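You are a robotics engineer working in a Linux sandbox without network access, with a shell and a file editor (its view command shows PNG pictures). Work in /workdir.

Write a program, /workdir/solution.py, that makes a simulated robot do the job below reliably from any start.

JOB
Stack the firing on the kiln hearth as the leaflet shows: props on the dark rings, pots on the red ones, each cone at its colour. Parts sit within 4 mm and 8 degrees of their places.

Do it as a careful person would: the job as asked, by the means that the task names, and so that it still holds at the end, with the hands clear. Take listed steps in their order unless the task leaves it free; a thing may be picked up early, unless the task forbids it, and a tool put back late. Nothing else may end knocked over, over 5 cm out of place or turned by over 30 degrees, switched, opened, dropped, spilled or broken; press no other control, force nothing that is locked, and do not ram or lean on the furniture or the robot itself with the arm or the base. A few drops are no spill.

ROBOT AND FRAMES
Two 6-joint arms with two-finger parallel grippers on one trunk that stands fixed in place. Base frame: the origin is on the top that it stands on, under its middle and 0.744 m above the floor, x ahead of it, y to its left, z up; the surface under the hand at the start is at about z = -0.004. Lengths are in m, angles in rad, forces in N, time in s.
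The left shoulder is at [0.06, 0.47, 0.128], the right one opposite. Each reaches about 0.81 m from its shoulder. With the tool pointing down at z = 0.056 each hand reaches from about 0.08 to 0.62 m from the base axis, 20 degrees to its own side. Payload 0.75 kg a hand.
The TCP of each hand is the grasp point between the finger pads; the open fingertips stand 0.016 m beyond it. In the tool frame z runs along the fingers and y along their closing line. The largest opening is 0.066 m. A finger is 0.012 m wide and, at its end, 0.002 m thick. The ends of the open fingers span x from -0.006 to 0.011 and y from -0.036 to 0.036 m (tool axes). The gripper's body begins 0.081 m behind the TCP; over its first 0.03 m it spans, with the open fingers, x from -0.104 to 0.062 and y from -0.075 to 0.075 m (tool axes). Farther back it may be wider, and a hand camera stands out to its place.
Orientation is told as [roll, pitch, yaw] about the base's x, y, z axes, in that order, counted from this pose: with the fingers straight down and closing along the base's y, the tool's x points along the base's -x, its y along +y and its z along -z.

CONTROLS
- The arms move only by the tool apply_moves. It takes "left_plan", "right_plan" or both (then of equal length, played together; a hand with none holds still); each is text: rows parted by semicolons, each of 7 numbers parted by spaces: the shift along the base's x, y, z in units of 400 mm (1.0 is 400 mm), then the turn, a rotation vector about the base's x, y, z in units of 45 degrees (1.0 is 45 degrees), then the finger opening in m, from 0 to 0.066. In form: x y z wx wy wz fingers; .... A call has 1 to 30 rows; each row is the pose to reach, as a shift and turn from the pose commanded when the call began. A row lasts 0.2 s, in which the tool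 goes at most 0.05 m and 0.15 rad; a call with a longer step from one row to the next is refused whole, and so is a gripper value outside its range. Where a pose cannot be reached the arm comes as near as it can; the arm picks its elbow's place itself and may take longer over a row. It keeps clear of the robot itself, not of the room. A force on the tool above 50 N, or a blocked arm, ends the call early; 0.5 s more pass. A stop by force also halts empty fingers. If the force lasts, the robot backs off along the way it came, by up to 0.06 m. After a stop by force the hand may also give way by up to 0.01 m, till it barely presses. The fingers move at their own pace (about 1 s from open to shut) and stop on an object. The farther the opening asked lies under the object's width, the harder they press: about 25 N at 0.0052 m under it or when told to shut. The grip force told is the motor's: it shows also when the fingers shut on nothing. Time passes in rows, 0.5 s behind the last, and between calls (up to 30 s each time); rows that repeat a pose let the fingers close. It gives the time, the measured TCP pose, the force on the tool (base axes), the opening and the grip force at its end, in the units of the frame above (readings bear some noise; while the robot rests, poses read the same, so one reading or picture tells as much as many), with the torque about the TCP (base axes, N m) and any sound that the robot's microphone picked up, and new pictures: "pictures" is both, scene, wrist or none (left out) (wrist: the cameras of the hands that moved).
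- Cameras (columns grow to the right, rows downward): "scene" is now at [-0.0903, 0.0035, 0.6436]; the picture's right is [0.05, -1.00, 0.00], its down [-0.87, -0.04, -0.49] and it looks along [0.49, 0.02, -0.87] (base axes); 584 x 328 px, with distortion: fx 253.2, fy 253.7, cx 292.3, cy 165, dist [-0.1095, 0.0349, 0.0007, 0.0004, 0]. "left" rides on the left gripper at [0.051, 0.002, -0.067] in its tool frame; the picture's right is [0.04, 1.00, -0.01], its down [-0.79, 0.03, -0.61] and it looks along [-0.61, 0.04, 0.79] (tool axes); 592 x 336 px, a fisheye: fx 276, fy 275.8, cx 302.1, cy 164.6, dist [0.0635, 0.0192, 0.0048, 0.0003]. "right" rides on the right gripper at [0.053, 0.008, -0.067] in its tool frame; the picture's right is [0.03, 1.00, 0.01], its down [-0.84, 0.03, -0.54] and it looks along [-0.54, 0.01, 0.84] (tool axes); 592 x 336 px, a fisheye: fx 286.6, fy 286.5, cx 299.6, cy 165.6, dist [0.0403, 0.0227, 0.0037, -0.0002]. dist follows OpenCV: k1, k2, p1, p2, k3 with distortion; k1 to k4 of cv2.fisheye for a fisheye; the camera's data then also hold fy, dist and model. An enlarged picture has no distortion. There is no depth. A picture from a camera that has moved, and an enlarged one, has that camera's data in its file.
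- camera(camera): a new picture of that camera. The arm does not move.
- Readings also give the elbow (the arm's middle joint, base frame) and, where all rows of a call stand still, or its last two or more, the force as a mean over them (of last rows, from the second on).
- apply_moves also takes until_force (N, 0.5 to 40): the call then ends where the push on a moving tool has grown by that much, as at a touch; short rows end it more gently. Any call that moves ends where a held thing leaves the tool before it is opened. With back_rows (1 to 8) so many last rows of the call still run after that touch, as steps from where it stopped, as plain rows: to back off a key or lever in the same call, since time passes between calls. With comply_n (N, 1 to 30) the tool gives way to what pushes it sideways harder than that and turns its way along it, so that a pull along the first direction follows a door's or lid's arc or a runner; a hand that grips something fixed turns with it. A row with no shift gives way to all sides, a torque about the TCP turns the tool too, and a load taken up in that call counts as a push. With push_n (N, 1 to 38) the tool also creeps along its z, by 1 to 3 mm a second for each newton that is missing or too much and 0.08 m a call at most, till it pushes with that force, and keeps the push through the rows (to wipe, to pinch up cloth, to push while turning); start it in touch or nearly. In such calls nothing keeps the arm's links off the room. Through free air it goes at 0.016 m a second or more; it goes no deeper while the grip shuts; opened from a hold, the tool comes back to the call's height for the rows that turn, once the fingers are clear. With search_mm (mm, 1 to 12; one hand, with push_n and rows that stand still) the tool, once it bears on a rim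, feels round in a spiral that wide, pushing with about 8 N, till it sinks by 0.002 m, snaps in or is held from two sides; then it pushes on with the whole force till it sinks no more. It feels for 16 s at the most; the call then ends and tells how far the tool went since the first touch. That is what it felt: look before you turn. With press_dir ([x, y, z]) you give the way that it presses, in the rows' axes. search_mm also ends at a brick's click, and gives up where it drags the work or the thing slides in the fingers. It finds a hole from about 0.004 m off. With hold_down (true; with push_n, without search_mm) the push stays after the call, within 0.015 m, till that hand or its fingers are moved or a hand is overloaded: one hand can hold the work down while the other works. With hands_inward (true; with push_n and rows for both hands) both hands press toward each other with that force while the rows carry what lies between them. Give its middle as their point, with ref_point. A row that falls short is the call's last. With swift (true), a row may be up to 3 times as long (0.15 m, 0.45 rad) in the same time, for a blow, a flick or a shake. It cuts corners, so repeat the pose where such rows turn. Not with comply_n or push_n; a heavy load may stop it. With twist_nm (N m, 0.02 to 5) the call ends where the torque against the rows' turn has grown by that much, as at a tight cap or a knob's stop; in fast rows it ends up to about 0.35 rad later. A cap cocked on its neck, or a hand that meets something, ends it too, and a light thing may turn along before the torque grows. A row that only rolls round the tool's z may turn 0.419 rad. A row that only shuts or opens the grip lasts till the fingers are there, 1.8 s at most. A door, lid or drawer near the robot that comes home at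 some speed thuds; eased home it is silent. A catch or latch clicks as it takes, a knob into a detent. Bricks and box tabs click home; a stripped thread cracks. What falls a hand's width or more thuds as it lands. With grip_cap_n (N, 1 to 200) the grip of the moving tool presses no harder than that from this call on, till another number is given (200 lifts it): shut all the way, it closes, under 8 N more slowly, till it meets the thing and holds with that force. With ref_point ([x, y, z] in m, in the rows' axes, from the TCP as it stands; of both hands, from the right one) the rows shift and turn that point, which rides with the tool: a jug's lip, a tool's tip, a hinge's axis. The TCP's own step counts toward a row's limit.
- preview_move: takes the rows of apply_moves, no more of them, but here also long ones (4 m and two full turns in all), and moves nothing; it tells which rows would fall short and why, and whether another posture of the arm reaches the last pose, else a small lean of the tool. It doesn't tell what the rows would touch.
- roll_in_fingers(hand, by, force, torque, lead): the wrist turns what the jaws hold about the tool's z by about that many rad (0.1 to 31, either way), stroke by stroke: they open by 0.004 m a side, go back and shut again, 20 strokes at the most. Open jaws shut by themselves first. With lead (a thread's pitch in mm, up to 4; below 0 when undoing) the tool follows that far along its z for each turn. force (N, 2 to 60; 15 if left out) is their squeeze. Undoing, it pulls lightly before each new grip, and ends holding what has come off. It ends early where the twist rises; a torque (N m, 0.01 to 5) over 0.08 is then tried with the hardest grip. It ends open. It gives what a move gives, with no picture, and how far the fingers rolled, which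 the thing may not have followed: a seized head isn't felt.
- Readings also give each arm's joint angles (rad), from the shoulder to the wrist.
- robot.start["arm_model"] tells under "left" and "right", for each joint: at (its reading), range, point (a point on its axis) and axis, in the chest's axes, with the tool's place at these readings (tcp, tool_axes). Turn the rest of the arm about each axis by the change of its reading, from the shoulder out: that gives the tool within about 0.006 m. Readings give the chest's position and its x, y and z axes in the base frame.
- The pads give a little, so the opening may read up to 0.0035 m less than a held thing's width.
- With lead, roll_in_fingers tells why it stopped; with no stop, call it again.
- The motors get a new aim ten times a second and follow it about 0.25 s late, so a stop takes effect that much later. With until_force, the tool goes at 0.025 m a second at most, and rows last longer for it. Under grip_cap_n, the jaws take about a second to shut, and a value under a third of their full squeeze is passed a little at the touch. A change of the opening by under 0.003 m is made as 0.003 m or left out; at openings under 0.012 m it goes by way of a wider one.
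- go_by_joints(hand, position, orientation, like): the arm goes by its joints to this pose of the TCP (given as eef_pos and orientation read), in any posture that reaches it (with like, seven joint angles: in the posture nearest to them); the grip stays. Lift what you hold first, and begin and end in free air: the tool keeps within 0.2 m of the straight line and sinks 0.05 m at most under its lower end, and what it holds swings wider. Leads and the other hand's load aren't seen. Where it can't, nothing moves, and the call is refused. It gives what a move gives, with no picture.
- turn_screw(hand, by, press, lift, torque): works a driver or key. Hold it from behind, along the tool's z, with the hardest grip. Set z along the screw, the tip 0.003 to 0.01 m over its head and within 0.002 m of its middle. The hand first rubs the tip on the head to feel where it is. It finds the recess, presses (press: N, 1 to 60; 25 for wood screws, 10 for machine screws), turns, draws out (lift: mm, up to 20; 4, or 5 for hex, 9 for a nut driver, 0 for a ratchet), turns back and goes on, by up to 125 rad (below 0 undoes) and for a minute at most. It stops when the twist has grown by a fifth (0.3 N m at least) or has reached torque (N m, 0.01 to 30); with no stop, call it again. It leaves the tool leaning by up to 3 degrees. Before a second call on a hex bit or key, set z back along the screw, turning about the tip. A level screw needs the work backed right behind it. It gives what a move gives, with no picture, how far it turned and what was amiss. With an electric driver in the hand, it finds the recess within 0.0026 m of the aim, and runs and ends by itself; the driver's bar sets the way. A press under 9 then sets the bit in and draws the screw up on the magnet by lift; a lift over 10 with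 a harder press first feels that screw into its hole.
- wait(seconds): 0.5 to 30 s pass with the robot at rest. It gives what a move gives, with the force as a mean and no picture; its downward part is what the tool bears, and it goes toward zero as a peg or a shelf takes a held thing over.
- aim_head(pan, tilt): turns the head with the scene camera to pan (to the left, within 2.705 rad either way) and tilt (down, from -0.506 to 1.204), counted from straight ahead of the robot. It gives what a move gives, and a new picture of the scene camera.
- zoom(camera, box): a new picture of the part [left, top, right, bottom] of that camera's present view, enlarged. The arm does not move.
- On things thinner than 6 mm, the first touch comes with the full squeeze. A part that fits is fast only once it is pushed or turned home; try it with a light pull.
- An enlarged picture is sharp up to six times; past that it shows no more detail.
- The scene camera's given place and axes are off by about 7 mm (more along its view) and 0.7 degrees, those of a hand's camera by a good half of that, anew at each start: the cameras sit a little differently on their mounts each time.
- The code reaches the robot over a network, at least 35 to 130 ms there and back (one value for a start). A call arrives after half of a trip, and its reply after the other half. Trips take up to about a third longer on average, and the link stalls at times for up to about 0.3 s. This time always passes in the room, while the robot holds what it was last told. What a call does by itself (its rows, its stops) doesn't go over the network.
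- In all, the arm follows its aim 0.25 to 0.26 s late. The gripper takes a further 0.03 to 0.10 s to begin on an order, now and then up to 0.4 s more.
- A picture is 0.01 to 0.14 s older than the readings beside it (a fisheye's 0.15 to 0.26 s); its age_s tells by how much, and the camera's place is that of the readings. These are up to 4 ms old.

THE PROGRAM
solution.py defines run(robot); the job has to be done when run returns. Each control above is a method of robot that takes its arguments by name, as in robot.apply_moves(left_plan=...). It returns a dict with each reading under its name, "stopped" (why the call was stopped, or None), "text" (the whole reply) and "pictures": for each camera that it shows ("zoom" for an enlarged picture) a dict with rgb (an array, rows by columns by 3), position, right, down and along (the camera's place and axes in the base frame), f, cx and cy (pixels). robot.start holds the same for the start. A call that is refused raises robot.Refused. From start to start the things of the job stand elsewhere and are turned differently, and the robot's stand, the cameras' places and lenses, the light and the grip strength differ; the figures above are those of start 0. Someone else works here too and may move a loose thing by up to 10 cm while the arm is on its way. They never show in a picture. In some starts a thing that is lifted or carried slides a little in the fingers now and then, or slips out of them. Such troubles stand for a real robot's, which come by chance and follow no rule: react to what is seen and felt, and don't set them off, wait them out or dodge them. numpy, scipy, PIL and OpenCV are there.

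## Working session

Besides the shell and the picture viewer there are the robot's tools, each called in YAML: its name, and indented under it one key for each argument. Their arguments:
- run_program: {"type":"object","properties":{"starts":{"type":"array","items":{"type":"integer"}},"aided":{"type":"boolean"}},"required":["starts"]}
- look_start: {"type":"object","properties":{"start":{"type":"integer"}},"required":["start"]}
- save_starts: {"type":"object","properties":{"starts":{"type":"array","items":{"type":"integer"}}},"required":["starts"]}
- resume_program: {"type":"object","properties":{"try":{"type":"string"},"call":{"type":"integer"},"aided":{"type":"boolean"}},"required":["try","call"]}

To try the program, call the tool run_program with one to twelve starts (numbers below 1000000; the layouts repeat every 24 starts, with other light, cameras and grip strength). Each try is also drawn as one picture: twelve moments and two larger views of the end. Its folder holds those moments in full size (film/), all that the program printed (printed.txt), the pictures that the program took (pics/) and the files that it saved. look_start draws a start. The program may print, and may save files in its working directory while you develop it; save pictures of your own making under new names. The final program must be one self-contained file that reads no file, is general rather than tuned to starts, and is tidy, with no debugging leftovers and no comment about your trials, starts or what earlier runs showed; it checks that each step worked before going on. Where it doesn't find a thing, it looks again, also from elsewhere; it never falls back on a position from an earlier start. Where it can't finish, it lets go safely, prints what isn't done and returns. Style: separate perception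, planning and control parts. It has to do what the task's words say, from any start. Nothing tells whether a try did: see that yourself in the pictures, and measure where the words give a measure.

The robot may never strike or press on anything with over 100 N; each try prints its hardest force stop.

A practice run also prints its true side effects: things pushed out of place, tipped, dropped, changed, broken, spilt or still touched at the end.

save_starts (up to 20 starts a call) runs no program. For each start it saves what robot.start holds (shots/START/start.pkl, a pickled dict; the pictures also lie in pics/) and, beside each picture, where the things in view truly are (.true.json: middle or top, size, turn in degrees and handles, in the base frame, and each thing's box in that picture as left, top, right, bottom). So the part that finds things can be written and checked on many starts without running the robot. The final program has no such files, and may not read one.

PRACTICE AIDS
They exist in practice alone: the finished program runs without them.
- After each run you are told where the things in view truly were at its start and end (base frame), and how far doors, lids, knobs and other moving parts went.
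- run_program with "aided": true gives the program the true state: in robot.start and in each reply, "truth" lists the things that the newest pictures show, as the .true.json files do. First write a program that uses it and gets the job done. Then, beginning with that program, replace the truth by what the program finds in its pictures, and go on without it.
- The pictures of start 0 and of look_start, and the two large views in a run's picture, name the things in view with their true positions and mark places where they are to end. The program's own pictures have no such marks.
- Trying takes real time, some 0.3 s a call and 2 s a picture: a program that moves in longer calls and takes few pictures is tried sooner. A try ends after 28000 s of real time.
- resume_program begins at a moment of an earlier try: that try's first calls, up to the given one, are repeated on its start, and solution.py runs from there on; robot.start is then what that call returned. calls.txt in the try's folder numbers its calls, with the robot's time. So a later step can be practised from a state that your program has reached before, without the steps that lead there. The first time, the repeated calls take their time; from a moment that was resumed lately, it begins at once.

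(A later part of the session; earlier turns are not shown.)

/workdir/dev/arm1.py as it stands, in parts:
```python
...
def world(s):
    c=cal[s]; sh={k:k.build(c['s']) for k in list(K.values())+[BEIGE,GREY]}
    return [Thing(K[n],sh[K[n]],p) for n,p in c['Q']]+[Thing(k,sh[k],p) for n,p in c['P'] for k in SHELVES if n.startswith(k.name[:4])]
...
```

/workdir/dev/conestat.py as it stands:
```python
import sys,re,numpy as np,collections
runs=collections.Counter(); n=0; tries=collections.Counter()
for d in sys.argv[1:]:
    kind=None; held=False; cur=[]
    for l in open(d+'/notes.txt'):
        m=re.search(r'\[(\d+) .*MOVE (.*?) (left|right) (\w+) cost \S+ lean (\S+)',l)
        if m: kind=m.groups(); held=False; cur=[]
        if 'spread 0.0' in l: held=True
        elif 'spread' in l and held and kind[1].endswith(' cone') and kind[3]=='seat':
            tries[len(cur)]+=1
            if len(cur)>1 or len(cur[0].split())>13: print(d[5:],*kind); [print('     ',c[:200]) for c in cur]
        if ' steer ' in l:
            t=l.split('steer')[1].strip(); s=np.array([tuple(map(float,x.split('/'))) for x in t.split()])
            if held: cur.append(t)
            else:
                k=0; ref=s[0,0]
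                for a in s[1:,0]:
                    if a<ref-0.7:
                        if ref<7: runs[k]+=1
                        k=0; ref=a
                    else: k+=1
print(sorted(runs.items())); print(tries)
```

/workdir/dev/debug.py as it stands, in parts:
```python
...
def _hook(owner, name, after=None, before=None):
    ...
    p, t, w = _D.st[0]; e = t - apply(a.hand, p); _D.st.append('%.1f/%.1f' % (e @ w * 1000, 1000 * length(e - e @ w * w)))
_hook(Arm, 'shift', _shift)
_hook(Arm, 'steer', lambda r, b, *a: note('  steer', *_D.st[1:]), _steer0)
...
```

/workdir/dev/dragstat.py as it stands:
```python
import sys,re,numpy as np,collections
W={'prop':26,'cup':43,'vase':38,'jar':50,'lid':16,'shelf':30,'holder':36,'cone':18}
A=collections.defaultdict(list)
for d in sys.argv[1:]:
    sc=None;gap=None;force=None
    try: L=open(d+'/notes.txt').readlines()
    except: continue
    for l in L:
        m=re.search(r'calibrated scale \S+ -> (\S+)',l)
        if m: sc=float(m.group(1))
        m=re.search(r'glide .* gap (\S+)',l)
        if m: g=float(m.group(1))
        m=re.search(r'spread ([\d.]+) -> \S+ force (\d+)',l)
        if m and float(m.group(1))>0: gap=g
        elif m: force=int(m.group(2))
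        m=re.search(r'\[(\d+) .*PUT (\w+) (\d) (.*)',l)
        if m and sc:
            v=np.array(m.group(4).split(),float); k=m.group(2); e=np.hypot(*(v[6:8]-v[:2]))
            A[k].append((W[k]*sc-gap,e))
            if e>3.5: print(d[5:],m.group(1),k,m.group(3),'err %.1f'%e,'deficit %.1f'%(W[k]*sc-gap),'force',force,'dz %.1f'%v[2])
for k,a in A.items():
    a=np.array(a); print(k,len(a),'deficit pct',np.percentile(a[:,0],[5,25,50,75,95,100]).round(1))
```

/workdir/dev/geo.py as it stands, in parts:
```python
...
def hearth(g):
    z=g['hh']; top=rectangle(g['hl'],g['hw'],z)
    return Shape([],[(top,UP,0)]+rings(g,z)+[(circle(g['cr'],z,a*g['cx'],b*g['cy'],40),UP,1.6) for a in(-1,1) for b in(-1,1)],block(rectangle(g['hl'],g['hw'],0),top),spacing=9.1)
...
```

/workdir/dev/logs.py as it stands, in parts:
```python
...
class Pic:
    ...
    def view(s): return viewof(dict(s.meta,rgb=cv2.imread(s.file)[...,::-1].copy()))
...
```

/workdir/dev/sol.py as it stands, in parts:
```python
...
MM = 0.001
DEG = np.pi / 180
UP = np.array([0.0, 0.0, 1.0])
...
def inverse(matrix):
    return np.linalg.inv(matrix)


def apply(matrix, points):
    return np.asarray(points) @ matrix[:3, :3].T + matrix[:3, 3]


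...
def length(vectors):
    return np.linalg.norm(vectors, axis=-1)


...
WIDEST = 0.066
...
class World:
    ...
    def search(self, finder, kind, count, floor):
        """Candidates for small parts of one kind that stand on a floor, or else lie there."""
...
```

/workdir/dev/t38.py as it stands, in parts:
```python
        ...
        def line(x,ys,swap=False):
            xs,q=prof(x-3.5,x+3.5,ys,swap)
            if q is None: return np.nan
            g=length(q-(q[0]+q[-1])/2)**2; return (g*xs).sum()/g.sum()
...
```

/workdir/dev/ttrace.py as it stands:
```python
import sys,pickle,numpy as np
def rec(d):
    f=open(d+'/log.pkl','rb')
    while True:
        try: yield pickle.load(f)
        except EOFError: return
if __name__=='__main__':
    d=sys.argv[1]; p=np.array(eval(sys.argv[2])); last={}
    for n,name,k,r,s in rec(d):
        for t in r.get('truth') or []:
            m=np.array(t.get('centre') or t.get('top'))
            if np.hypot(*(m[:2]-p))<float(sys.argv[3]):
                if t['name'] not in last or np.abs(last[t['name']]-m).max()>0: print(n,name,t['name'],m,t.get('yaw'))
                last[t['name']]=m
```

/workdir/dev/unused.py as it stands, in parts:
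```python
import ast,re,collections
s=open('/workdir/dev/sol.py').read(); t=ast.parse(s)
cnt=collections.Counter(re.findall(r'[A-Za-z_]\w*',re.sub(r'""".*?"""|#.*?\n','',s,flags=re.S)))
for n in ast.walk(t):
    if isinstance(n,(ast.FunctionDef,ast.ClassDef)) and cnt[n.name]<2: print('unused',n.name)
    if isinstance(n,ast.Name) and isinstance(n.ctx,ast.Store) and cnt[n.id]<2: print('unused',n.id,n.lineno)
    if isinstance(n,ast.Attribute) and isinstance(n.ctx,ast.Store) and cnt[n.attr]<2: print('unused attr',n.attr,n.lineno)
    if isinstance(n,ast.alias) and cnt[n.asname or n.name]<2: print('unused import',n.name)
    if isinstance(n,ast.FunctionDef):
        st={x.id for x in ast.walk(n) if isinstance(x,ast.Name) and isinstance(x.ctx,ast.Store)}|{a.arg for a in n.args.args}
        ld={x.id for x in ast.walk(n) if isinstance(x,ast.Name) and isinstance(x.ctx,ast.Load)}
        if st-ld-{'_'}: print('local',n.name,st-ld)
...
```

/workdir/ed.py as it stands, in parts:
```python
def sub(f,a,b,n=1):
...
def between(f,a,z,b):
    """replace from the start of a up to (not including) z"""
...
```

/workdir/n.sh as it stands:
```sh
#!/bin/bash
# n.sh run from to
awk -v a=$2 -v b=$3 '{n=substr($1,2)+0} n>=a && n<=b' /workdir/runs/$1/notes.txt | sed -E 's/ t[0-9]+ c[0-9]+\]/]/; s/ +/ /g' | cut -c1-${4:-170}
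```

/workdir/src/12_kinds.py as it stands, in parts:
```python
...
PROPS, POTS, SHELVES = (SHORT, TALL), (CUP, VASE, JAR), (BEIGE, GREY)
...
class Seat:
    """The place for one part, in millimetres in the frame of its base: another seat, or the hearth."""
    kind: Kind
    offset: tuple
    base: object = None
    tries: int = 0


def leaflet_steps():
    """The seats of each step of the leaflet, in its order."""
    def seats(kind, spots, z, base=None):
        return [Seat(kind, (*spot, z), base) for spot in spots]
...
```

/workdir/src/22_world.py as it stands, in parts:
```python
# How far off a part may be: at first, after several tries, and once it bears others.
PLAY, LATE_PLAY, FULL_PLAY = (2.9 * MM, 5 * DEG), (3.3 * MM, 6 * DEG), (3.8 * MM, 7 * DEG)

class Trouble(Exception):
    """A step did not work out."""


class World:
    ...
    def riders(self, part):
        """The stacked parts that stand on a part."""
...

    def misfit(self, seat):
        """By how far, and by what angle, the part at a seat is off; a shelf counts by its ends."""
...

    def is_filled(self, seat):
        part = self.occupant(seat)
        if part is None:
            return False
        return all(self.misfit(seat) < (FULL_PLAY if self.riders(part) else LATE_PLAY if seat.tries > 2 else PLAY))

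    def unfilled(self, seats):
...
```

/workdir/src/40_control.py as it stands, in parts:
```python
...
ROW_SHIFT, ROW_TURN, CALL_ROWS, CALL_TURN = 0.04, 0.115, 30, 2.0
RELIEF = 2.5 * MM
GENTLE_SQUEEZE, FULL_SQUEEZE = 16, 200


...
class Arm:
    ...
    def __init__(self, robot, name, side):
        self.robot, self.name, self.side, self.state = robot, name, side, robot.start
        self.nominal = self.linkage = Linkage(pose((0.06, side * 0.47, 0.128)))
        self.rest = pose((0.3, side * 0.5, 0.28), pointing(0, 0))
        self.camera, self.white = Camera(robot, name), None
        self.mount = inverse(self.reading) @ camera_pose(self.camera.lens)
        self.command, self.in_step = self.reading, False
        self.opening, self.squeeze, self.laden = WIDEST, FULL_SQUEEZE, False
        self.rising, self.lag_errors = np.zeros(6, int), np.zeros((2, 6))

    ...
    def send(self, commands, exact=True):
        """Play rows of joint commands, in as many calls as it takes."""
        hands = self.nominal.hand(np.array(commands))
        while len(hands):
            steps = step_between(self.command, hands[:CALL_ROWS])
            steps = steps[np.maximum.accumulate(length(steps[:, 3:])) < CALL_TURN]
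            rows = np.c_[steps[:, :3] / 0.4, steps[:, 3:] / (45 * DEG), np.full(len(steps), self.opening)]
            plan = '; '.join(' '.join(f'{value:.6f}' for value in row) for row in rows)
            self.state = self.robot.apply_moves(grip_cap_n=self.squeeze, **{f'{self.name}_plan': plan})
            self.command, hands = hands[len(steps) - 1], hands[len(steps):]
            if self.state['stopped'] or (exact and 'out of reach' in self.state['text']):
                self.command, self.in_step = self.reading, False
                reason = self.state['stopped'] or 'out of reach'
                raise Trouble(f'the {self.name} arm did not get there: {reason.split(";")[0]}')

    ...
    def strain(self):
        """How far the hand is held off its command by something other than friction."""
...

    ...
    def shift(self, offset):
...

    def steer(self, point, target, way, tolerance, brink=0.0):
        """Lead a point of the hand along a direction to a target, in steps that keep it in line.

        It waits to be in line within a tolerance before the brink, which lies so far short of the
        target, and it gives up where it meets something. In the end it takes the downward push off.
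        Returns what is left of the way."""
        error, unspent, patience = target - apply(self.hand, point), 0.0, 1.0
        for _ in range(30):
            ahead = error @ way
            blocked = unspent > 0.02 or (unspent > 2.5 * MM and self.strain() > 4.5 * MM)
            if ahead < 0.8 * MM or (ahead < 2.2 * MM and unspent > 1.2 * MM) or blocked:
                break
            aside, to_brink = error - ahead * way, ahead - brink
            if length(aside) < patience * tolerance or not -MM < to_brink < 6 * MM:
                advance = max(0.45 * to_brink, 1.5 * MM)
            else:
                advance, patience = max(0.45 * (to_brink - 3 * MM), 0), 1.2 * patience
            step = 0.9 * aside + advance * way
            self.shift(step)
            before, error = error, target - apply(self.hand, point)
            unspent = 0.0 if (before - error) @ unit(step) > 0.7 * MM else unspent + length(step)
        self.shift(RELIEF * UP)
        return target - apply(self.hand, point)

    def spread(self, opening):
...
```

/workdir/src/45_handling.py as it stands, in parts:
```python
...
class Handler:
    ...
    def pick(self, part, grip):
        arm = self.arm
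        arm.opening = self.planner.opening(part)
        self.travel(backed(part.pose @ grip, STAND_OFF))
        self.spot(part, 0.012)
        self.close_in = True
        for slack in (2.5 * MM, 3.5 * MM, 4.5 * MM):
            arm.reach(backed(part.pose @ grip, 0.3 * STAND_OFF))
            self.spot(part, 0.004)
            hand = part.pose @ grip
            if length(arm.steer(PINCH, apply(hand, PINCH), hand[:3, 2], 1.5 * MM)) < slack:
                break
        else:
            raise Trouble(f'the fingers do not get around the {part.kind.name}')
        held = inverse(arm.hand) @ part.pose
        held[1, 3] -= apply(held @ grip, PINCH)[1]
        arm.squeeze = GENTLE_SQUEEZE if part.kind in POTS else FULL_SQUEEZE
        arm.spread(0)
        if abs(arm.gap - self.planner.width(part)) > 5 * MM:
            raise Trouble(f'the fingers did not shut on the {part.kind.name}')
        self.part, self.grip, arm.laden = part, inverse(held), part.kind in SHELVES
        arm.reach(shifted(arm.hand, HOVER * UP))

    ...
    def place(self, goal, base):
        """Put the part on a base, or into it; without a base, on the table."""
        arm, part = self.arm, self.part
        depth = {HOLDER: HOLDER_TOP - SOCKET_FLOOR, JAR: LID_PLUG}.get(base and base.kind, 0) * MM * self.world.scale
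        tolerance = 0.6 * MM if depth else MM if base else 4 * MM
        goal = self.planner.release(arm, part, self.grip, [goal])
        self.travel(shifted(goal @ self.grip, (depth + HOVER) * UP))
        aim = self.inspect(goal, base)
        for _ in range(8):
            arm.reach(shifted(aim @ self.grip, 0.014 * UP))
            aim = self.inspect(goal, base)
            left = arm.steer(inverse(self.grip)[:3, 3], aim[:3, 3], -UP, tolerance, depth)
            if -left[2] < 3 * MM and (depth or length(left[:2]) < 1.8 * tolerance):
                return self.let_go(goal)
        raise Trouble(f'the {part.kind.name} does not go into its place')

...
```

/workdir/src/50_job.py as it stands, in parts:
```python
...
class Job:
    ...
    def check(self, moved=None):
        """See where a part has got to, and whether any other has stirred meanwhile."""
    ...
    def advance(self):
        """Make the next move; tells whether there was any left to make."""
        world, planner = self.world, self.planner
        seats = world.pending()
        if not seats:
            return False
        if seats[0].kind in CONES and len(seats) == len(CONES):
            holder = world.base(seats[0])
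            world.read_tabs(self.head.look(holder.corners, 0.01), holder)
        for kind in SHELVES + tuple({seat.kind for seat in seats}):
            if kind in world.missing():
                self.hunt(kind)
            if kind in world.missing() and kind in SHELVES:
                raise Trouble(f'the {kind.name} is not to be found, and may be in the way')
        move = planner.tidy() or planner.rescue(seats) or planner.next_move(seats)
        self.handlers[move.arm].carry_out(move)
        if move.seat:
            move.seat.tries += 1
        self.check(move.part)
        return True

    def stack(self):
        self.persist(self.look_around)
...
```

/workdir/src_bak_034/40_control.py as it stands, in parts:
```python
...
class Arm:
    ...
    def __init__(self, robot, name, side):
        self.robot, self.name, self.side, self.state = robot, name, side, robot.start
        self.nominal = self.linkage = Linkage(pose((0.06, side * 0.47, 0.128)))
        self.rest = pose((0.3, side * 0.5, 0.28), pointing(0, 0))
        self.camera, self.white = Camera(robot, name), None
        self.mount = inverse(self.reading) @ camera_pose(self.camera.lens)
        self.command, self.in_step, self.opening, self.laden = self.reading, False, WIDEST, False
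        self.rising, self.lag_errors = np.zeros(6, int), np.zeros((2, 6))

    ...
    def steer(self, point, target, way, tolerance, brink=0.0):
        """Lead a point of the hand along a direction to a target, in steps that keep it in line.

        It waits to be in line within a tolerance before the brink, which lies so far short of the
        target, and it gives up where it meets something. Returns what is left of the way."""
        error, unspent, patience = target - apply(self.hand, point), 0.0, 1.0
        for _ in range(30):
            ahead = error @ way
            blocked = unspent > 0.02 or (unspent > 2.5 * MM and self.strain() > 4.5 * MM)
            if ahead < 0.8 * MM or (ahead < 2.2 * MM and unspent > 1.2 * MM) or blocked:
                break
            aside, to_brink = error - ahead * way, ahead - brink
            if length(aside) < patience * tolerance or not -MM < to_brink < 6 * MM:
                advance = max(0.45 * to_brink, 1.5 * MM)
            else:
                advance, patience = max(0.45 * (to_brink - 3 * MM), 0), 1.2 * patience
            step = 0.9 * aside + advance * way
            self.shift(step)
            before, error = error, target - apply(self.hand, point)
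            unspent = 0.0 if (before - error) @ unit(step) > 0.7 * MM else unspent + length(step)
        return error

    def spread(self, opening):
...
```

```bash
cd /workdir && cp src_bak_034/12_kinds.py src/ && cat > /tmp/e.py <<'E'
import sys; sys.path.insert(0,'/workdir')
from ed import *
sub('src/40_control.py','RELIEF = 2.5 * MM\nGENTLE_SQUEEZE, FULL_SQUEEZE = 16, 200\n','')
sub('src/40_control.py','''        self.command, self.in_step = self.reading, False
        self.opening, self.squeeze, self.laden = WIDEST, FULL_SQUEEZE, False
''','''        self.command, self.in_step, self.opening, self.laden = self.reading, False, WIDEST, False
''')
sub('src/40_control.py',"grip_cap_n=self.squeeze, ","")
between('src/40_control.py','    def steer(','            if length(aside) < patience','''    def steer(self, point, target, way, tolerance, brink=0.0):
        """Lead a point of the hand along a direction to a target, in steps that keep it in line.

        It waits to be in line within a tolerance before the brink, which lies so far short of the
        target, and it gives up where it meets something. Returns what is left of the way."""
        error, unspent, patience = target - apply(self.hand, point), 0.0, 1.0
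        for _ in range(30):
            ahead = error @ way
            aside, to_brink = error - ahead * way, ahead - brink
            arrived = ahead < 0.8 * MM or (ahead < 2.2 * MM and unspent > 1.2 * MM)
            caught = abs(to_brink) < 2 * MM and (unspent > 4 * MM or length(aside) > tolerance + MM)
            blocked = unspent > 0.02 or (unspent > 2.5 * MM and self.strain() > 4.5 * MM)
            if arrived or caught or blocked:
                break
''')
sub('src/40_control.py','''        self.shift(RELIEF * UP)
        return target - apply(self.hand, point)
''','''        return error
''')
sub('src/45_handling.py','''        arm.squeeze = GENTLE_SQUEEZE if part.kind in POTS else FULL_SQUEEZE
''','')
sub('src/45_handling.py','''        held = inverse(arm.hand) @ part.pose
''','''        arm.relax()
        held = inverse(arm.hand) @ part.pose
''')
sub('src/40_control.py','''    def steer(''','''    def relax(self):
        """Raise the command by less than moves the hand, so that it does not creep further down."""
        self.shift(2.5 * MM * UP)

    def steer(''')
sub('src/45_handling.py','''        for _ in range(8):
''','''        for slack in np.linspace(1.4, 2.3, 10) * tolerance:
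''')
sub('src/45_handling.py','length(left[:2]) < 1.8 * tolerance','length(left[:2]) < slack')
sub('src/12_kinds.py','''    """The place for one part, in millimetres in the frame of its base: another seat, or the hearth."""
    kind: Kind
    offset: tuple
    base: object = None
    tries: int = 0
''','''    """The place for one part, in millimetres in the frame of its base: another seat, or the hearth.

    play tells how far off the part may sit; a prop gets less, as the shelf on it may yet nudge it."""
    kind: Kind
    offset: tuple
    base: object = None

    def __post_init__(self):
        self.play = (1.6 if self.kind in PROPS else 2.4) * MM
''')
between('src/22_world.py','# How far off a part may be','\n\nclass Trouble','''# How far off a part may sit at the most, how far once it bears others, and by what angle.
MOST_PLAY, LADEN_PLAY, ANGLE_PLAY = 3.2 * MM, 3.8 * MM, 6 * DEG
''')
sub('src/22_world.py','''        if part is None:
            return False
        return all(self.misfit(seat) < (FULL_PLAY if self.riders(part) else LATE_PLAY if seat.tries > 2 else PLAY))
''','''        return bool(part) and all(self.misfit(seat) < (LADEN_PLAY if self.riders(part) else seat.play, ANGLE_PLAY))

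    def judge(self, seat):
        """Judge a try at a seat. Each try adds to its play, and a part that has passed gets the most."""
        seat.play = min(seat.play + 0.4 * MM, MOST_PLAY)
        if self.is_filled(seat):
            seat.play = MOST_PLAY
''')
sub('src/50_job.py','''        if move.seat:
            move.seat.tries += 1
        self.check(move.part)
''','''        self.check(move.part)
        if move.seat:
            world.judge(move.seat)
''')
sub('dev/debug.py',"_hook(Arm, 'shift', _shift)","_hook(Arm, 'shift', _shift)")
E
python3 /tmp/e.py && python3 build.py dev/debug.py && python3 dev/unused.py; grep -n "tries" dev/*.py | grep -v "^dev/sol\|conestat" | head
cat > dev/final.py <<'E'
# true end misfits from the truth in an aided log: fit hearth pose+scale to the program's own model, report per part
import sys; sys.path.insert(0,'/workdir/dev')
from ttrace import rec
import numpy as np
from scipy.optimize import least_squares
P=[(-102,44),(-102,-44),(102,0)]
S={'short prop':P,'tall prop':P,'tasting cup':[(-38,36),(38,36),(-38,-36),(38,-36)],'bud vase':[(-63,0),(63,0)],'beige kiln shelf':[(0,0)],'grey kiln shelf':[(0,0)],'salt jar':[(74.3,0)],'salt jar lid':[(74.3,0)],'cone plaque':[(-80.2,0)],'orange cone':[(-80.2,34)],'purple cone':[(-80.2,0)],'yellow cone':[(-80.2,-34)]}
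for d in sys.argv[1:]:
    R=list(rec(d)); s=R[-1][4]; H=s['hearth']; sc=s['scale']; yaw=np.arctan2(H[1,0],H[0,0])
    def at(p,v): a=yaw+v[2]; c,n=np.cos(a),np.sin(a); return H[:2,3]*1000+v[:2]+sc*np.array([c*p[0]-n*p[1],n*p[0]+c*p[1]])
    last={}
    for n,name,k,r,_ in R:
        for t in r.get('truth') or []:
            if t['name'] in S and t['centre'][2]>H[2,3]+0.04:
                for p in S[t['name']]:
                    if np.hypot(*(at(p,np.zeros(3))-np.array(t['centre'][:2])*1000))<25: last[t['name'],p]=np.array(t['centre'][:2])*1000
    v=least_squares(lambda v:np.concatenate([at(p,v)-m for (k,p),m in last.items()]),np.zeros(3),loss='soft_l1').x
    e=sorted([(round(float(np.hypot(*(at(p,v)-m))),1),k) for (k,p),m in last.items()],reverse=True)
    print(d[5:],len(e),e[:4])
E
python3 dev/final.py runs/034_* runs/035_* runs/036_*
```

```text
unused run
unused __post_init__
2316 lines; longest 120
034_start152 16 [(2.6, 'tall prop'), (1.4, 'tasting cup'), (1.3, 'tasting cup'), (1.3, 'tall prop')]
034_start171 16 [(2.3, 'bud vase'), (2.2, 'salt jar lid'), (2.2, 'salt jar'), (1.8, 'grey kiln shelf')]
034_start240 16 [(2.0, 'tall prop'), (1.4, 'tall prop'), (1.4, 'salt jar lid'), (0.9, 'tasting cup')]
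034_start241 16 [(2.0, 'tasting cup'), (1.5, 'short prop'), (1.3, 'grey kiln shelf'), (1.1, 'tasting cup')]
034_start242 16 [(2.4, 'salt jar lid'), (1.9, 'tall prop'), (1.6, 'tall prop'), (1.4, 'salt jar')]
034_start244 16 [(1.7, 'salt jar'), (1.6, 'beige kiln shelf'), (1.0, 'tasting cup'), (1.0, 'tall prop')]
034_start245 16 [(1.7, 'bud vase'), (1.6, 'salt jar lid'), (0.9, 'tall prop'), (0.9, 'salt jar')]
034_start246 16 [(1.8, 'tasting cup'), (1.5, 'tall prop'), (1.3, 'tall prop'), (1.0, 'tasting cup')]
034_start247 16 [(1.6, 'tall prop'), (1.3, 'salt jar lid'), (0.9, 'short prop'), (0.9, 'short prop')]
034_start249 16 [(1.5, 'bud vase'), (1.1, 'tasting cup'), (1.1, 'tasting cup'), (1.1, 'tasting cup')]
034_start250 16 [(2.3, 'tall prop'), (2.1, 'grey kiln shelf'), (1.8, 'salt jar lid'), (1.7, 'tall prop')]
034_start251 16 [(2.0, 'short prop'), (1.7, 'salt jar lid'), (1.6, 'tasting cup'), (1.4, 'tall prop')]
035_start264 16 [(1.9, 'tasting cup'), (1.7, 'salt jar lid'), (1.4, 'short prop'), (1.4, 'short prop')]
035_start266 16 [(2.3, 'tasting cup'), (1.8, 'tall prop'), (1.8, 'salt jar lid'), (1.6, 'salt jar')]
035_start267 16 [(2.5, 'tall prop'), (2.1, 'short prop'), (2.1, 'short prop'), (1.8, 'bud vase')]
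035_start272 16 [(1.5, 'tall prop'), (1.5, 'salt jar lid'), (1.4, 'tasting cup'), (1.3, 'tall prop')]
036_start147 16 [(1.9, 'salt jar lid'), (1.9, 'salt jar'), (1.4, 'tasting cup'), (1.3, 'tall prop')]
036_start242 16 [(1.7, 'tall prop'), (1.4, 'tall prop'), (1.3, 'tall prop'), (1.3, 'short prop')]
036_start267 16 [(3.5, 'tall prop'), (3.1, 'short prop'), (1.7, 'bud vase'), (1.7, 'beige kiln shelf')]
```

run_program:
  starts: [267,291,265,268,269,273]
  aided: true

```text
start 267: the program ran to its end; ended at 1340 s after 891 calls; force stops 0; side effects: none; picture: runs/037_start267/film.png
truly, at the start (base frame, m): short prop middle [0.128, -0.113, 0.015], turned 51.0 degrees; short prop middle [0.193, 0.076, 0.015], turned -155.0 degrees; short prop middle [0.167, -0.031, 0.015], turned -67.0 degrees; tall prop middle [0.243, -0.05, 0.022], turned -127.0 degrees; tall prop middle [0.141, 0.101, 0.022], turned 117.0 degrees; tall prop middle [0.26, -0.198, 0.022], turned -124.0 degrees; beige kiln shelf middle [0.245, 0.298, 0.007], turned -90.0 degrees; grey kiln shelf middle [0.424, 0.276, 0.006], turned -101.0 degrees; tasting cup middle [0.413, -0.205, 0.011], turned 0.0 degrees; tasting cup middle [0.112, -0.332, 0.011], turned 71.0 degrees; tasting cup middle [0.417, -0.269, 0.011], turned -15.0 degrees; tasting cup middle [0.298, -0.436, 0.011], turned -119.0 degrees; bud vase middle [0.502, -0.304, 0.018], turned -90.0 degrees; bud vase middle [0.254, 0.01, 0.018], turned -1.0 degrees; salt jar middle [0.309, -0.273, 0.01], turned -95.0 degrees; salt jar lid middle [0.502, -0.181, 0.004], turned 60.0 degrees
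truly, at the end (base frame, m): short prop middle [0.382, -0.105, 0.056], turned 107.0 degrees; short prop middle [0.361, 0.088, 0.056], turned 176.0 degrees; tall prop middle [0.361, 0.09, 0.118], turned 163.0 degrees; tall prop middle [0.381, -0.105, 0.118], turned -131.0 degrees; beige kiln shelf middle [0.392, -0.009, 0.083], turned -96.0 degrees; grey kiln shelf middle [0.393, -0.01, 0.153], turned -96.0 degrees; tasting cup middle [0.422, -0.05, 0.051], turned -37.0 degrees; tasting cup middle [0.429, 0.021, 0.051], turned -85.0 degrees; tasting cup middle [0.358, -0.041, 0.051], turned 36.0 degrees; tasting cup middle [0.362, 0.028, 0.051], turned -101.0 degrees; bud vase middle [0.386, -0.067, 0.114], turned -36.0 degrees; bud vase middle [0.399, 0.05, 0.114], turned 68.0 degrees; salt jar middle [0.387, -0.081, 0.175], turned -129.0 degrees; salt jar lid middle [0.386, -0.082, 0.199], turned 23.0 degrees; cone plaque middle [0.401, 0.064, 0.164], turned -96.0 degrees; yellow cone middle [0.369, 0.067, 0.193], turned -96.0 degrees
The firing is stacked.
calls 891 cpu 98

start 291: the program ran to its end; ended at 1312 s after 838 calls; force stops 0; side effects: none; picture: runs/037_start291/film.png
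truly, at the start (base frame, m): short prop middle [0.128, -0.113, 0.015], turned 51.0 degrees; short prop middle [0.193, 0.076, 0.015], turned -155.0 degrees; short prop middle [0.167, -0.031, 0.015], turned -67.0 degrees; tall prop middle [0.243, -0.05, 0.022], turned -127.0 degrees; tall prop middle [0.141, 0.101, 0.022], turned 117.0 degrees; tall prop middle [0.26, -0.198, 0.022], turned -124.0 degrees; beige kiln shelf middle [0.245, 0.298, 0.007], turned -90.0 degrees; grey kiln shelf middle [0.424, 0.276, 0.006], turned -101.0 degrees; tasting cup middle [0.413, -0.205, 0.011], turned 0.0 degrees; tasting cup middle [0.112, -0.332, 0.011], turned 71.0 degrees; tasting cup middle [0.417, -0.269, 0.011], turned -15.0 degrees; tasting cup middle [0.298, -0.436, 0.011], turned -119.0 degrees; bud vase middle [0.502, -0.304, 0.018], turned -90.0 degrees; bud vase middle [0.254, 0.01, 0.018], turned -1.0 degrees; salt jar middle [0.309, -0.273, 0.01], turned -95.0 degrees; salt jar lid middle [0.502, -0.181, 0.004], turned 60.0 degrees
truly, at the end (base frame, m): short prop middle [0.381, -0.106, 0.056], turned 106.0 degrees; short prop middle [0.361, 0.088, 0.056], turned 176.0 degrees; tall prop middle [0.444, 0.081, 0.118], turned -95.0 degrees; tall prop middle [0.361, 0.09, 0.118], turned 132.0 degrees; tall prop middle [0.382, -0.105, 0.118], turned -132.0 degrees; beige kiln shelf middle [0.392, -0.01, 0.083], turned -96.0 degrees; grey kiln shelf middle [0.393, -0.011, 0.153], turned -96.0 degrees; tasting cup middle [0.421, -0.049, 0.051], turned -36.0 degrees; tasting cup middle [0.43, 0.021, 0.051], turned -80.0 degrees; tasting cup middle [0.354, -0.042, 0.051], turned 37.0 degrees; tasting cup middle [0.363, 0.027, 0.051], turned -109.0 degrees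; bud vase middle [0.387, -0.069, 0.114], turned -36.0 degrees; bud vase middle [0.399, 0.049, 0.114], turned 68.0 degrees; salt jar middle [0.386, -0.08, 0.175], turned -129.0 degrees; salt jar lid middle [0.386, -0.079, 0.199], turned 23.0 degrees; cone plaque middle [0.402, 0.063, 0.164], turned -96.0 degrees
The firing is stacked.
calls 838 cpu 96

start 265: the program ran to its end; ended at 1243 s after 823 calls; force stops 0; side effects: none; picture: runs/037_start265/film.png
truly, at the start (base frame, m): short prop middle [0.163, -0.06, 0.017], turned -41.0 degrees; short prop middle [0.169, 0.047, 0.017], turned -108.0 degrees; short prop middle [0.139, 0.166, 0.017], turned -28.0 degrees; tall prop middle [0.083, 0.029, 0.026], turned 152.0 degrees; tall prop middle [0.196, 0.093, 0.026], turned -48.0 degrees; tall prop middle [0.17, -0.13, 0.026], turned -74.0 degrees; beige kiln shelf middle [0.262, 0.384, 0.009], turned -100.0 degrees; grey kiln shelf middle [0.422, 0.336, 0.009], turned -95.0 degrees; tasting cup middle [0.157, -0.198, 0.012], turned -59.0 degrees; tasting cup middle [0.163, -0.279, 0.012], turned 70.0 degrees; tasting cup middle [0.51, -0.384, 0.012], turned -108.0 degrees; tasting cup middle [0.332, -0.432, 0.012], turned 69.0 degrees; bud vase middle [0.304, -0.185, 0.021], turned 26.0 degrees; bud vase middle [0.571, -0.274, 0.021], turned 130.0 degrees; salt jar middle [-0.026, -0.195, 0.011], turned -30.0 degrees; salt jar lid middle [0.385, -0.244, 0.005], turned 172.0 degrees
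truly, at the end (base frame, m): short prop middle [0.335, -0.088, 0.064], turned -65.0 degrees; short prop middle [0.295, 0.13, 0.064], turned -42.0 degrees; short prop middle [0.388, 0.127, 0.064], turned 8.0 degrees; tall prop middle [0.389, 0.128, 0.135], turned -165.0 degrees; tall prop middle [0.295, 0.131, 0.135], turned -72.0 degrees; tall prop middle [0.335, -0.088, 0.135], turned -98.0 degrees; beige kiln shelf middle [0.338, 0.021, 0.095], turned -92.0 degrees; grey kiln shelf middle [0.339, 0.021, 0.174], turned -92.0 degrees; tasting cup middle [0.299, -0.019, 0.059], turned -1.0 degrees; tasting cup middle [0.302, 0.061, 0.059], turned -136.0 degrees; tasting cup middle [0.378, 0.059, 0.059], turned -5.0 degrees; tasting cup middle [0.375, -0.021, 0.059], turned 88.0 degrees; bud vase middle [0.337, -0.047, 0.13], turned 40.0 degrees; bud vase middle [0.342, 0.087, 0.13], turned 136.0 degrees; salt jar middle [0.335, -0.058, 0.199], turned -89.0 degrees; salt jar lid middle [0.335, -0.058, 0.227], turned 170.0 degrees
The firing is stacked.
calls 823 cpu 234

start 268: the program ran to its end; ended at 1138 s after 763 calls; force stops 0; side effects: none; picture: runs/037_start268/film.png
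truly, at the start (base frame, m): short prop middle [0.091, 0.08, 0.02], turned -175.0 degrees; short prop middle [0.195, 0.034, 0.02], turned -29.0 degrees; short prop middle [0.077, 0.181, 0.02], turned 180.0 degrees; tall prop middle [0.142, 0.173, 0.028], turned 152.0 degrees; tall prop middle [0.468, 0.027, 0.028], turned 3.0 degrees; tall prop middle [0.373, -0.187, 0.028], turned -56.0 degrees; beige kiln shelf middle [0.257, 0.454, 0.015], turned -98.0 degrees; grey kiln shelf middle [0.423, 0.389, 0.015], turned -110.0 degrees; tasting cup middle [0.518, -0.239, 0.016], turned -109.0 degrees; tasting cup middle [0.371, -0.333, 0.016], turned -178.0 degrees; tasting cup middle [0.217, -0.191, 0.016], turned 5.0 degrees; tasting cup middle [0.265, -0.298, 0.016], turned 11.0 degrees; bud vase middle [0.162, -0.203, 0.024], turned 92.0 degrees; bud vase middle [0.351, -0.229, 0.024], turned 113.0 degrees; salt jar middle [0.273, -0.404, 0.015], turned -130.0 degrees; salt jar lid middle [0.094, 0.009, 0.009], turned 164.0 degrees
truly, at the end (base frame, m): short prop middle [0.4, 0.18, 0.063], turned -36.0 degrees; short prop middle [0.34, -0.015, 0.063], turned -78.0 degrees; short prop middle [0.314, 0.187, 0.063], turned 160.0 degrees; tall prop middle [0.4, 0.179, 0.129], turned -174.0 degrees; tall prop middle [0.313, 0.187, 0.129], turned 81.0 degrees; tall prop middle [0.341, -0.017, 0.129], turned -53.0 degrees; beige kiln shelf middle [0.348, 0.084, 0.092], turned -94.0 degrees; grey kiln shelf middle [0.347, 0.083, 0.165], turned -95.0 degrees; tasting cup middle [0.388, 0.119, 0.059], turned -14.0 degrees; tasting cup middle [0.31, 0.051, 0.059], turned -11.0 degrees; tasting cup middle [0.38, 0.044, 0.059], turned -177.0 degrees; tasting cup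 middle [0.317, 0.125, 0.059], turned -127.0 degrees; bud vase middle [0.353, 0.146, 0.124], turned -121.0 degrees; bud vase middle [0.343, 0.022, 0.124], turned -24.0 degrees; salt jar middle [0.343, 0.01, 0.188], turned -142.0 degrees; salt jar lid middle [0.343, 0.01, 0.213], turned -88.0 degrees
Setback: the jar is not where it was.
The firing is stacked.
calls 763 cpu 74

start 269: the program ran to its end; ended at 1141 s after 787 calls; force stops 0; side effects: none; picture: runs/037_start269/film.png
truly, at the start (base frame, m): short prop middle [0.237, -0.11, 0.015], turned 113.0 degrees; short prop middle [0.148, 0.172, 0.015], turned -39.0 degrees; short prop middle [0.257, 0.199, 0.015], turned 14.0 degrees; tall prop middle [0.225, 0.113, 0.023], turned -113.0 degrees; tall prop middle [0.223, -0.003, 0.023], turned -93.0 degrees; tall prop middle [0.4, -0.201, 0.023], turned -54.0 degrees; beige kiln shelf middle [0.421, 0.353, 0.01], turned 79.0 degrees; grey kiln shelf middle [0.245, 0.41, 0.01], turned 92.0 degrees; tasting cup middle [0.326, -0.229, 0.01], turned -72.0 degrees; tasting cup middle [0.175, -0.027, 0.01], turned -148.0 degrees; tasting cup middle [0.437, -0.319, 0.01], turned 24.0 degrees; tasting cup middle [0.483, -0.378, 0.01], turned -13.0 degrees; bud vase middle [0.577, -0.425, 0.018], turned 94.0 degrees; bud vase middle [0.627, -0.277, 0.018], turned -131.0 degrees; salt jar middle [0.215, -0.457, 0.009], turned 109.0 degrees; salt jar lid middle [0.5, -0.001, 0.004], turned -169.0 degrees
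truly, at the end (base frame, m): short prop middle [0.364, -0.066, 0.057], turned 135.0 degrees; short prop middle [0.321, 0.13, 0.057], turned -15.0 degrees; short prop middle [0.405, 0.131, 0.057], turned 29.0 degrees; tall prop middle [0.405, 0.13, 0.121], turned -127.0 degrees; tall prop middle [0.321, 0.131, 0.121], turned -114.0 degrees; tall prop middle [0.363, -0.066, 0.121], turned -32.0 degrees; beige kiln shelf middle [0.362, 0.033, 0.085], turned -90.0 degrees; grey kiln shelf middle [0.364, 0.033, 0.157], turned -90.0 degrees; tasting cup middle [0.329, -0.005, 0.053], turned -138.0 degrees; tasting cup middle [0.397, 0.069, 0.053], turned 138.0 degrees; tasting cup middle [0.329, 0.07, 0.053], turned 73.0 degrees; tasting cup middle [0.399, -0.004, 0.053], turned 67.0 degrees; bud vase middle [0.364, -0.027, 0.117], turned 64.0 degrees; salt jar middle [0.364, -0.037, 0.18], turned 24.0 degrees; salt jar lid middle [0.363, -0.037, 0.204], turned -169.0 degrees; cone plaque middle [0.364, 0.109, 0.168], turned -90.0 degrees
The firing is stacked.
calls 787 cpu 92

start 273: the program ran to its end; ended at 1187 s after 793 calls; force stops 0; side effects: none; picture: runs/037_start273/film.png
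truly, at the start (base frame, m): short prop middle [0.229, 0.105, 0.026], turned -70.0 degrees; short prop middle [0.174, 0.134, 0.026], turned -34.0 degrees; short prop middle [0.184, -0.019, 0.026], turned -106.0 degrees; tall prop middle [0.145, 0.082, 0.034], turned 41.0 degrees; tall prop middle [0.196, 0.186, 0.034], turned -83.0 degrees; tall prop middle [0.469, -0.305, 0.034], turned 119.0 degrees; beige kiln shelf middle [0.267, 0.366, 0.019], turned -92.0 degrees; grey kiln shelf middle [0.422, 0.353, 0.019], turned -88.0 degrees; tasting cup middle [0.415, -0.378, 0.021], turned -92.0 degrees; tasting cup middle [0.268, -0.17, 0.021], turned -115.0 degrees; tasting cup middle [0.172, -0.298, 0.021], turned 134.0 degrees; tasting cup middle [0.564, -0.312, 0.021], turned -28.0 degrees; bud vase middle [0.525, -0.444, 0.029], turned 88.0 degrees; bud vase middle [0.096, -0.228, 0.029], turned 32.0 degrees; salt jar middle [0.377, -0.192, 0.02], turned -106.0 degrees; salt jar lid middle [0.609, -0.184, 0.014], turned 151.0 degrees
truly, at the end (base frame, m): short prop middle [0.427, 0.149, 0.071], turned -81.0 degrees; short prop middle [0.335, 0.153, 0.071], turned 35.0 degrees; short prop middle [0.37, -0.063, 0.071], turned -130.0 degrees; tall prop middle [0.427, 0.149, 0.141], turned 72.0 degrees; tall prop middle [0.334, 0.153, 0.141], turned -70.0 degrees; tall prop middle [0.37, -0.062, 0.141], turned 146.0 degrees; beige kiln shelf middle [0.375, 0.045, 0.102], turned -93.0 degrees; grey kiln shelf middle [0.376, 0.044, 0.18], turned -93.0 degrees; tasting cup middle [0.341, 0.085, 0.066], turned -117.0 degrees; tasting cup middle [0.411, 0.002, 0.066], turned -126.0 degrees; tasting cup middle [0.336, 0.006, 0.066], turned -116.0 degrees; tasting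 cup middle [0.415, 0.083, 0.066], turned -60.0 degrees; bud vase middle [0.379, 0.111, 0.136], turned 110.0 degrees; bud vase middle [0.372, -0.021, 0.136], turned -151.0 degrees; salt jar middle [0.372, -0.034, 0.205], turned 175.0 degrees; salt jar lid middle [0.372, -0.035, 0.231], turned 179.0 degrees
The firing is stacked.
calls 793 cpu 88
```

```bash
cd /workdir && python3 dev/final.py runs/037_*; python3 dev/dragstat.py runs/037_* | head; python3 dev/conestat.py runs/037_* | cut -c1-150;  ./n.sh 037_start267 200 345 200 | grep -v "glide\|base \|held "
```

```text
037_start265 16 [(1.4, 'bud vase'), (1.1, 'tasting cup'), (1.1, 'tall prop'), (1.0, 'tall prop')]
037_start267 16 [(3.1, 'salt jar lid'), (2.8, 'tasting cup'), (2.6, 'salt jar'), (1.8, 'bud vase')]
037_start268 16 [(1.7, 'tasting cup'), (1.7, 'grey kiln shelf'), (1.6, 'tall prop'), (1.5, 'salt jar lid')]
037_start269 16 [(1.4, 'tasting cup'), (1.4, 'tall prop'), (1.4, 'salt jar lid'), (1.3, 'short prop')]
037_start273 16 [(2.1, 'salt jar lid'), (1.3, 'short prop'), (1.3, 'bud vase'), (1.2, 'tall prop')]
037_start291 16 [(1.8, 'tall prop'), (1.7, 'short prop'), (1.6, 'tall prop'), (1.3, 'tasting cup')]
037_start267 226 cup 1 err 8.6 deficit 3.6 force 31 dz -0.2
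037_start267 263 cup 1 err 8.8 deficit 4.0 force 30 dz -0.1
037_start267 291 cup 1 err 7.8 deficit 4.0 force 31 dz 1.9
037_start291 214 cup 1 err 8.9 deficit 3.6 force 21 dz -0.3
prop 38 deficit pct [1.2 1.3 1.4 1.5 1.8 1.8]
cup 28 deficit pct [1.8 2.6 3.  3.7 4.  4. ]
shelf 14 deficit pct [0.  0.2 0.3 0.3 0.4 0.4]
vase 12 deficit pct [1.  1.2 1.4 1.7 2.2 2.6]
jar 6 deficit pct [2.5 3.4 3.8 4.  4.1 4.2]
holder 12 deficit pct [0.5 0.6 0.7 0.7 1.  1.2]
037_start268 717 yellow cone left seat -10
      13.8/0.4 9.9/0.3 8.0/0.2 6.5/0.9 6.5/0.9 6.5/0.9 6.5/1.0 6.6/0.2
      13.7/0.9 13.4/0.6 10.7/1.3 9.3/0.5 6.8/0.1 5.3/0.6 4.6/0.4 3.4/0.6 1.1/0.3 0.6/0.7
037_start291 658 orange cone left seat -20
      15.0/0.6 10.9/0.3 8.5/0.2 7.1/0.8 7.1/0.7 7.1/0.7 7.1/0.5 7.3/0.6 7.5/1.2 5.5/0.5
      11.9/1.2 7.8/0.5 5.5/0.1 3.0/0.2 3.1/0.2 0.1/0.4
037_start291 797 yellow cone left seat 10
      13.9/0.2 9.6/0.1 8.0/0.4 8.0/0.4 7.8/0.4 5.0/0.8 5.0/0.6 5.0/0.2 5.0/0.4 4.6/1.0
      13.5/0.2 13.7/0.9 6.5/0.4 2.7/0.3 2.7/0.2 0.1/0.2
[(0, 388), (1, 16), (3, 1), (4, 1)]
Counter({1: 15, 2: 3})
[200] near cup 0.97 [ 0.3 -0. 0.7] [-0.2 -0. 0. ]
[202] near cup 0.99 [ 0.2 0. -0.2] [-0.1 -0. -0. ]
[207] steer 18.9/0.6 10.8/0.4 6.2/1.3 2.9/1.3 1.0/1.2 -0.2/0.3
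[209] spread 0.0 -> 36.5 force 31 [-0.2 -0.1 -0.1] [0. 0.1 0.1]
[219] steer 10.9/1.3 9.3/1.4 7.0/3.1 -0.0/0.8
[220] spread 57.1 -> 57.4 force 0 [-0.6 -0.5 -2.1] [-0. -0. -0.]
[225] REVIEW short prop 0.97 0.8/0.0; short prop 0.95 1.1/0.0; short prop 0.97 0.8/0.0; cup 0.95 0.8/0.0; cup 0.96 0.3/0.0; cup 0.95 8.9/0.0;
[226] PUT cup 1 -0.77 0.19 -0.17 -0.00 0.01 -0.15 -5.77 -6.84 0.00
[226] MOVE cup right seat cost 3.4 lean 0 from [341.8 -49.6 34.4] yaw 53 tilt 0 to [347.6 -42.8 34.4] yaw -97 tilt 0
[229] near cup 1.00 [ 0.6 -0. -0.3] [-0.1 -0.2 0. ]
[231] near cup 0.99 [ 0. 0.1 -0.1] [-0. -0.1 -0. ]
[236] steer 20.0/1.1 11.3/0.3 4.6/0.4 2.6/0.8 1.3/0.7 0.1/0.4
[238] spread 0.0 -> 36.5 force 30 [ 0.2 -1.4 0.1] [-0.3 0. 0.2]
[248] steer 13.6/0.4 8.5/0.9 3.6/1.1 3.4/1.1 -0.1/1.8
[256] steer 13.5/1.0 13.6/2.3 5.6/1.2 4.9/1.0 2.8/0.6 1.4/0.5 -0.0/1.3
[257] spread 57.1 -> 57.4 force 0 [0.1 0.3 0.1] [ 0.1 -0.1 -0. ]
[262] REVIEW short prop 0.97 0.8/0.0; short prop 0.95 1.1/0.0; short prop 0.97 0.8/0.0; cup 0.95 0.8/0.0; cup 0.95 0.3/0.0; cup 0.92 8.6/0.0;
[263] PUT cup 1 1.22 -0.72 -0.15 0.10 0.01 -0.12 -4.71 -7.16 0.00
[263] MOVE cup right seat cost 3.4 lean 0 from [342.8 -50. 34.4] yaw 53 tilt 0 to [347.6 -42.8 34.4] yaw -97 tilt 0
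[266] near cup 1.00 [ 0.7 0.4 -0.4] [-0.1 -0.2 0. ]
[268] near cup 0.99 [-0.1 -0.3 0.2] [-0. -0.1 -0. ]
[273] steer 20.3/1.4 9.9/1.6 5.9/0.2 2.9/0.7 1.1/0.4 -0.1/0.6
[275] spread 0.0 -> 36.5 force 31 [ 0.2 -0.3 -0. ] [-0. -0. -0.]
[284] steer 11.6/1.0 7.8/0.9 2.2/1.2 2.0/1.3 2.0/1.2
[285] spread 57.1 -> 57.4 force 0 [0. 0. 0.] [0. 0. 0.]
[290] REVIEW short prop 0.97 0.8/0.0; short prop 0.95 1.1/0.0; short prop 0.97 0.8/0.0; cup 0.95 0.8/0.0; cup 0.94 0.3/0.0; cup 0.94 6.4/0.0;
[291] PUT cup 1 -0.40 -1.49 1.89 -0.19 -0.26 -0.13 3.89 5.06 0.00
[291] MOVE cup right seat cost 3.5 lean 0 from [351.4 -37.7 34.4] yaw 53 tilt 0 to [347.6 -42.8 34.4] yaw -97 tilt 0
[294] near cup 1.00 [ 0.6 0.5 -0.7] [-0.1 -0.1 0. ]
[296] near cup 0.99 [ 0.2 -0.5 -0.3] [-0. -0.1 -0. ]
[301] steer 18.7/1.0 10.9/0.4 5.7/0.5 2.9/0.7 1.4/0.6 -0.8/0.9
[303] spread 0.0 -> 36.1 force 31 [ 0.2 -0.2 -0. ] [-0.1 -0.1 -0. ]
[312] steer 14.2/1.7 7.3/0.4 4.7/1.5 3.3/1.1 -0.1/0.8
[313] spread 57.1 -> 57.0 force 0 [-0.6 -1. -3.2] [-0.2 0.1 -0. ]
[318] REVIEW short prop 0.97 0.8/0.0; short prop 0.95 1.1/0.0; short prop 0.96 0.8/0.0; cup 0.95 0.8/0.0; cup 0.94 0.3/0.0; cup 0.95 2.5/0.0;
[319] PUT cup 1 0.21 -0.92 -0.19 0.10 -0.14 -0.13 1.98 1.58 -0.00
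[319] MOVE cup right seat cost 4.9 lean 10 from [ 286.6 -435.7 -7.5] yaw -0 tilt 0 to [355.6 27.6 34.4] yaw -97 tilt 0
[321] near cup 1.00 [ 0.4 -0.2 1.3] [-0.1 0.2 0. ]
[323] near cup 1.00 [ 0.2 -0.3 -0.4] [0. 0. 0.]
[328] steer 20.7/0.7 11.6/0.3 6.3/0.8 3.5/0.2 1.4/0.5 -0.5/0.2
[330] spread 0.0 -> 36.9 force 31 [-1.1 -0.2 -0. ] [-0. 0.3 0. ]
[341] steer 8.4/1.8 4.9/1.5 3.2/0.9 0.9/0.9 0.9/0.9
[342] spread 57.1 -> 57.0 force 0 [0.1 0.2 0.5] [0. 0. 0.]
```

```bash
cd /workdir && cat > dev/stave.py <<'E'
import sys,re,numpy as np; sys.path.insert(0,'/workdir/dev')
from ttrace import rec
from scipy.spatial.transform import Rotation
A=[]
for d in sys.argv[1:]:
    R={x[0]:x for x in rec(d) if x[1]!='end'}; kind=None; cur=None
    for l in open(d+'/notes.txt'):
        m=re.search(r'calibrated scale \S+ -> (\S+)',l)
        if m: sc=float(m.group(1))
        m=re.search(r'MOVE (.*?) (left|right) (\w+) cost \S+ lean (\S+)',l)
        if m: kind=m.groups(); cur=None
        m=re.search(r'\[(\d+) .*spread 0.0 -> (\S+)',l)
        if m and kind[0]=='cup':
            n=int(m.group(1)); r=R[n][3]; h=kind[1]; M=Rotation.from_euler('xyz',r[h+'_orientation']).as_matrix(); p=np.array(r[h+'_eef_pos'])
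            T=[t for k in range(n-15,n+1) for t in R[k][3].get('truth') or [] if t['name']=='tasting cup' and np.hypot(*(np.array(t['centre'])-p)[:2])<0.035]
            if T: cur=[(np.degrees(np.arctan2(M[1,1],M[0,1]))-T[-1]['yaw'])%180,43*sc-float(m.group(2)),float(kind[3]),0]; A.append(cur)
        m=re.search(r'PUT cup (\d) (.*)',l)
        if m and cur: v=np.array(m.group(2).split(),float); cur[3]=np.hypot(*(v[6:8]-v[:2]))
A=np.array(A)
for N in range(4,33):
    X=np.c_[np.ones(len(A)),np.cos(np.radians(A[:,0])*N),np.sin(np.radians(A[:,0])*N)]; c=np.linalg.lstsq(X,A[:,1],rcond=None)[0]
    if np.hypot(*c[1:])>0.25: print(N,c.round(2))
print(A[A[:,3]>3].round(1)); 
for lo,hi in ((0,1),(1,15),(15,25),(25,90)): s=(abs(A[:,2])>=lo)&(abs(A[:,2])<hi); print(lo,s.sum(),A[s,1].mean().round(1),(A[s,3]>3).sum())
print(np.sort(A[A[:,1]>3.3][:,[0,1,2,3]].round(1).view('f8,f8,f8,f8'),axis=0).ravel().tolist())
E
python3 dev/stave.py runs/033_start1[024]* runs/034_* runs/035_* runs/036_* runs/037_*
```

```text
7 [2.7  0.14 0.28]
8 [ 2.73 -0.17  0.25]
9 [ 2.65 -0.05  0.61]
10 [ 2.66 -0.87  0.07]
11 [ 2.78 -0.01 -0.47]
14 [ 2.74 -0.44  0.01]
15 [ 2.73 -0.06 -0.43]
18 [ 2.74 -0.21 -0.2 ]
19 [ 2.74  0.18 -0.34]
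21 [ 2.8   0.33 -0.29]
22 [2.78 0.21 0.22]
32 [ 2.72 -0.19  0.28]
[[15.7  3.5  0.   8.7]
 [14.4  3.6  0.   9.8]
 [16.6  3.6  0.   8. ]
 [16.5  3.4  0.   9.4]
 [15.1  3.2  0.   9.4]
 [15.   3.6  0.   8.6]
 [16.7  3.6  0.   8.8]
 [16.6  3.6  0.   7.8]
 [16.8  4.   0.   3.1]
 [15.9  3.6  0.   8.9]]
0 33 3.0 10
1 42 2.7 0
15 33 2.5 0
25 13 3.1 0Traceback (most recent call last):
  File "/workdir/dev/stave.py", line 25, in <module>
    print(np.sort(A[A[:,1]>3.3][:,[0,1,2,3]].round(1).view('f8,f8,f8,f8'),axis=0).ravel().tolist())
                  ~~~~~~~~~~~~~~~~~~~~~~~~~~~~~~~~~~~~~~~~^^^^^^^^^^^^^^^
ValueError: To change to a dtype of a different size, the last axis must be contiguous
```

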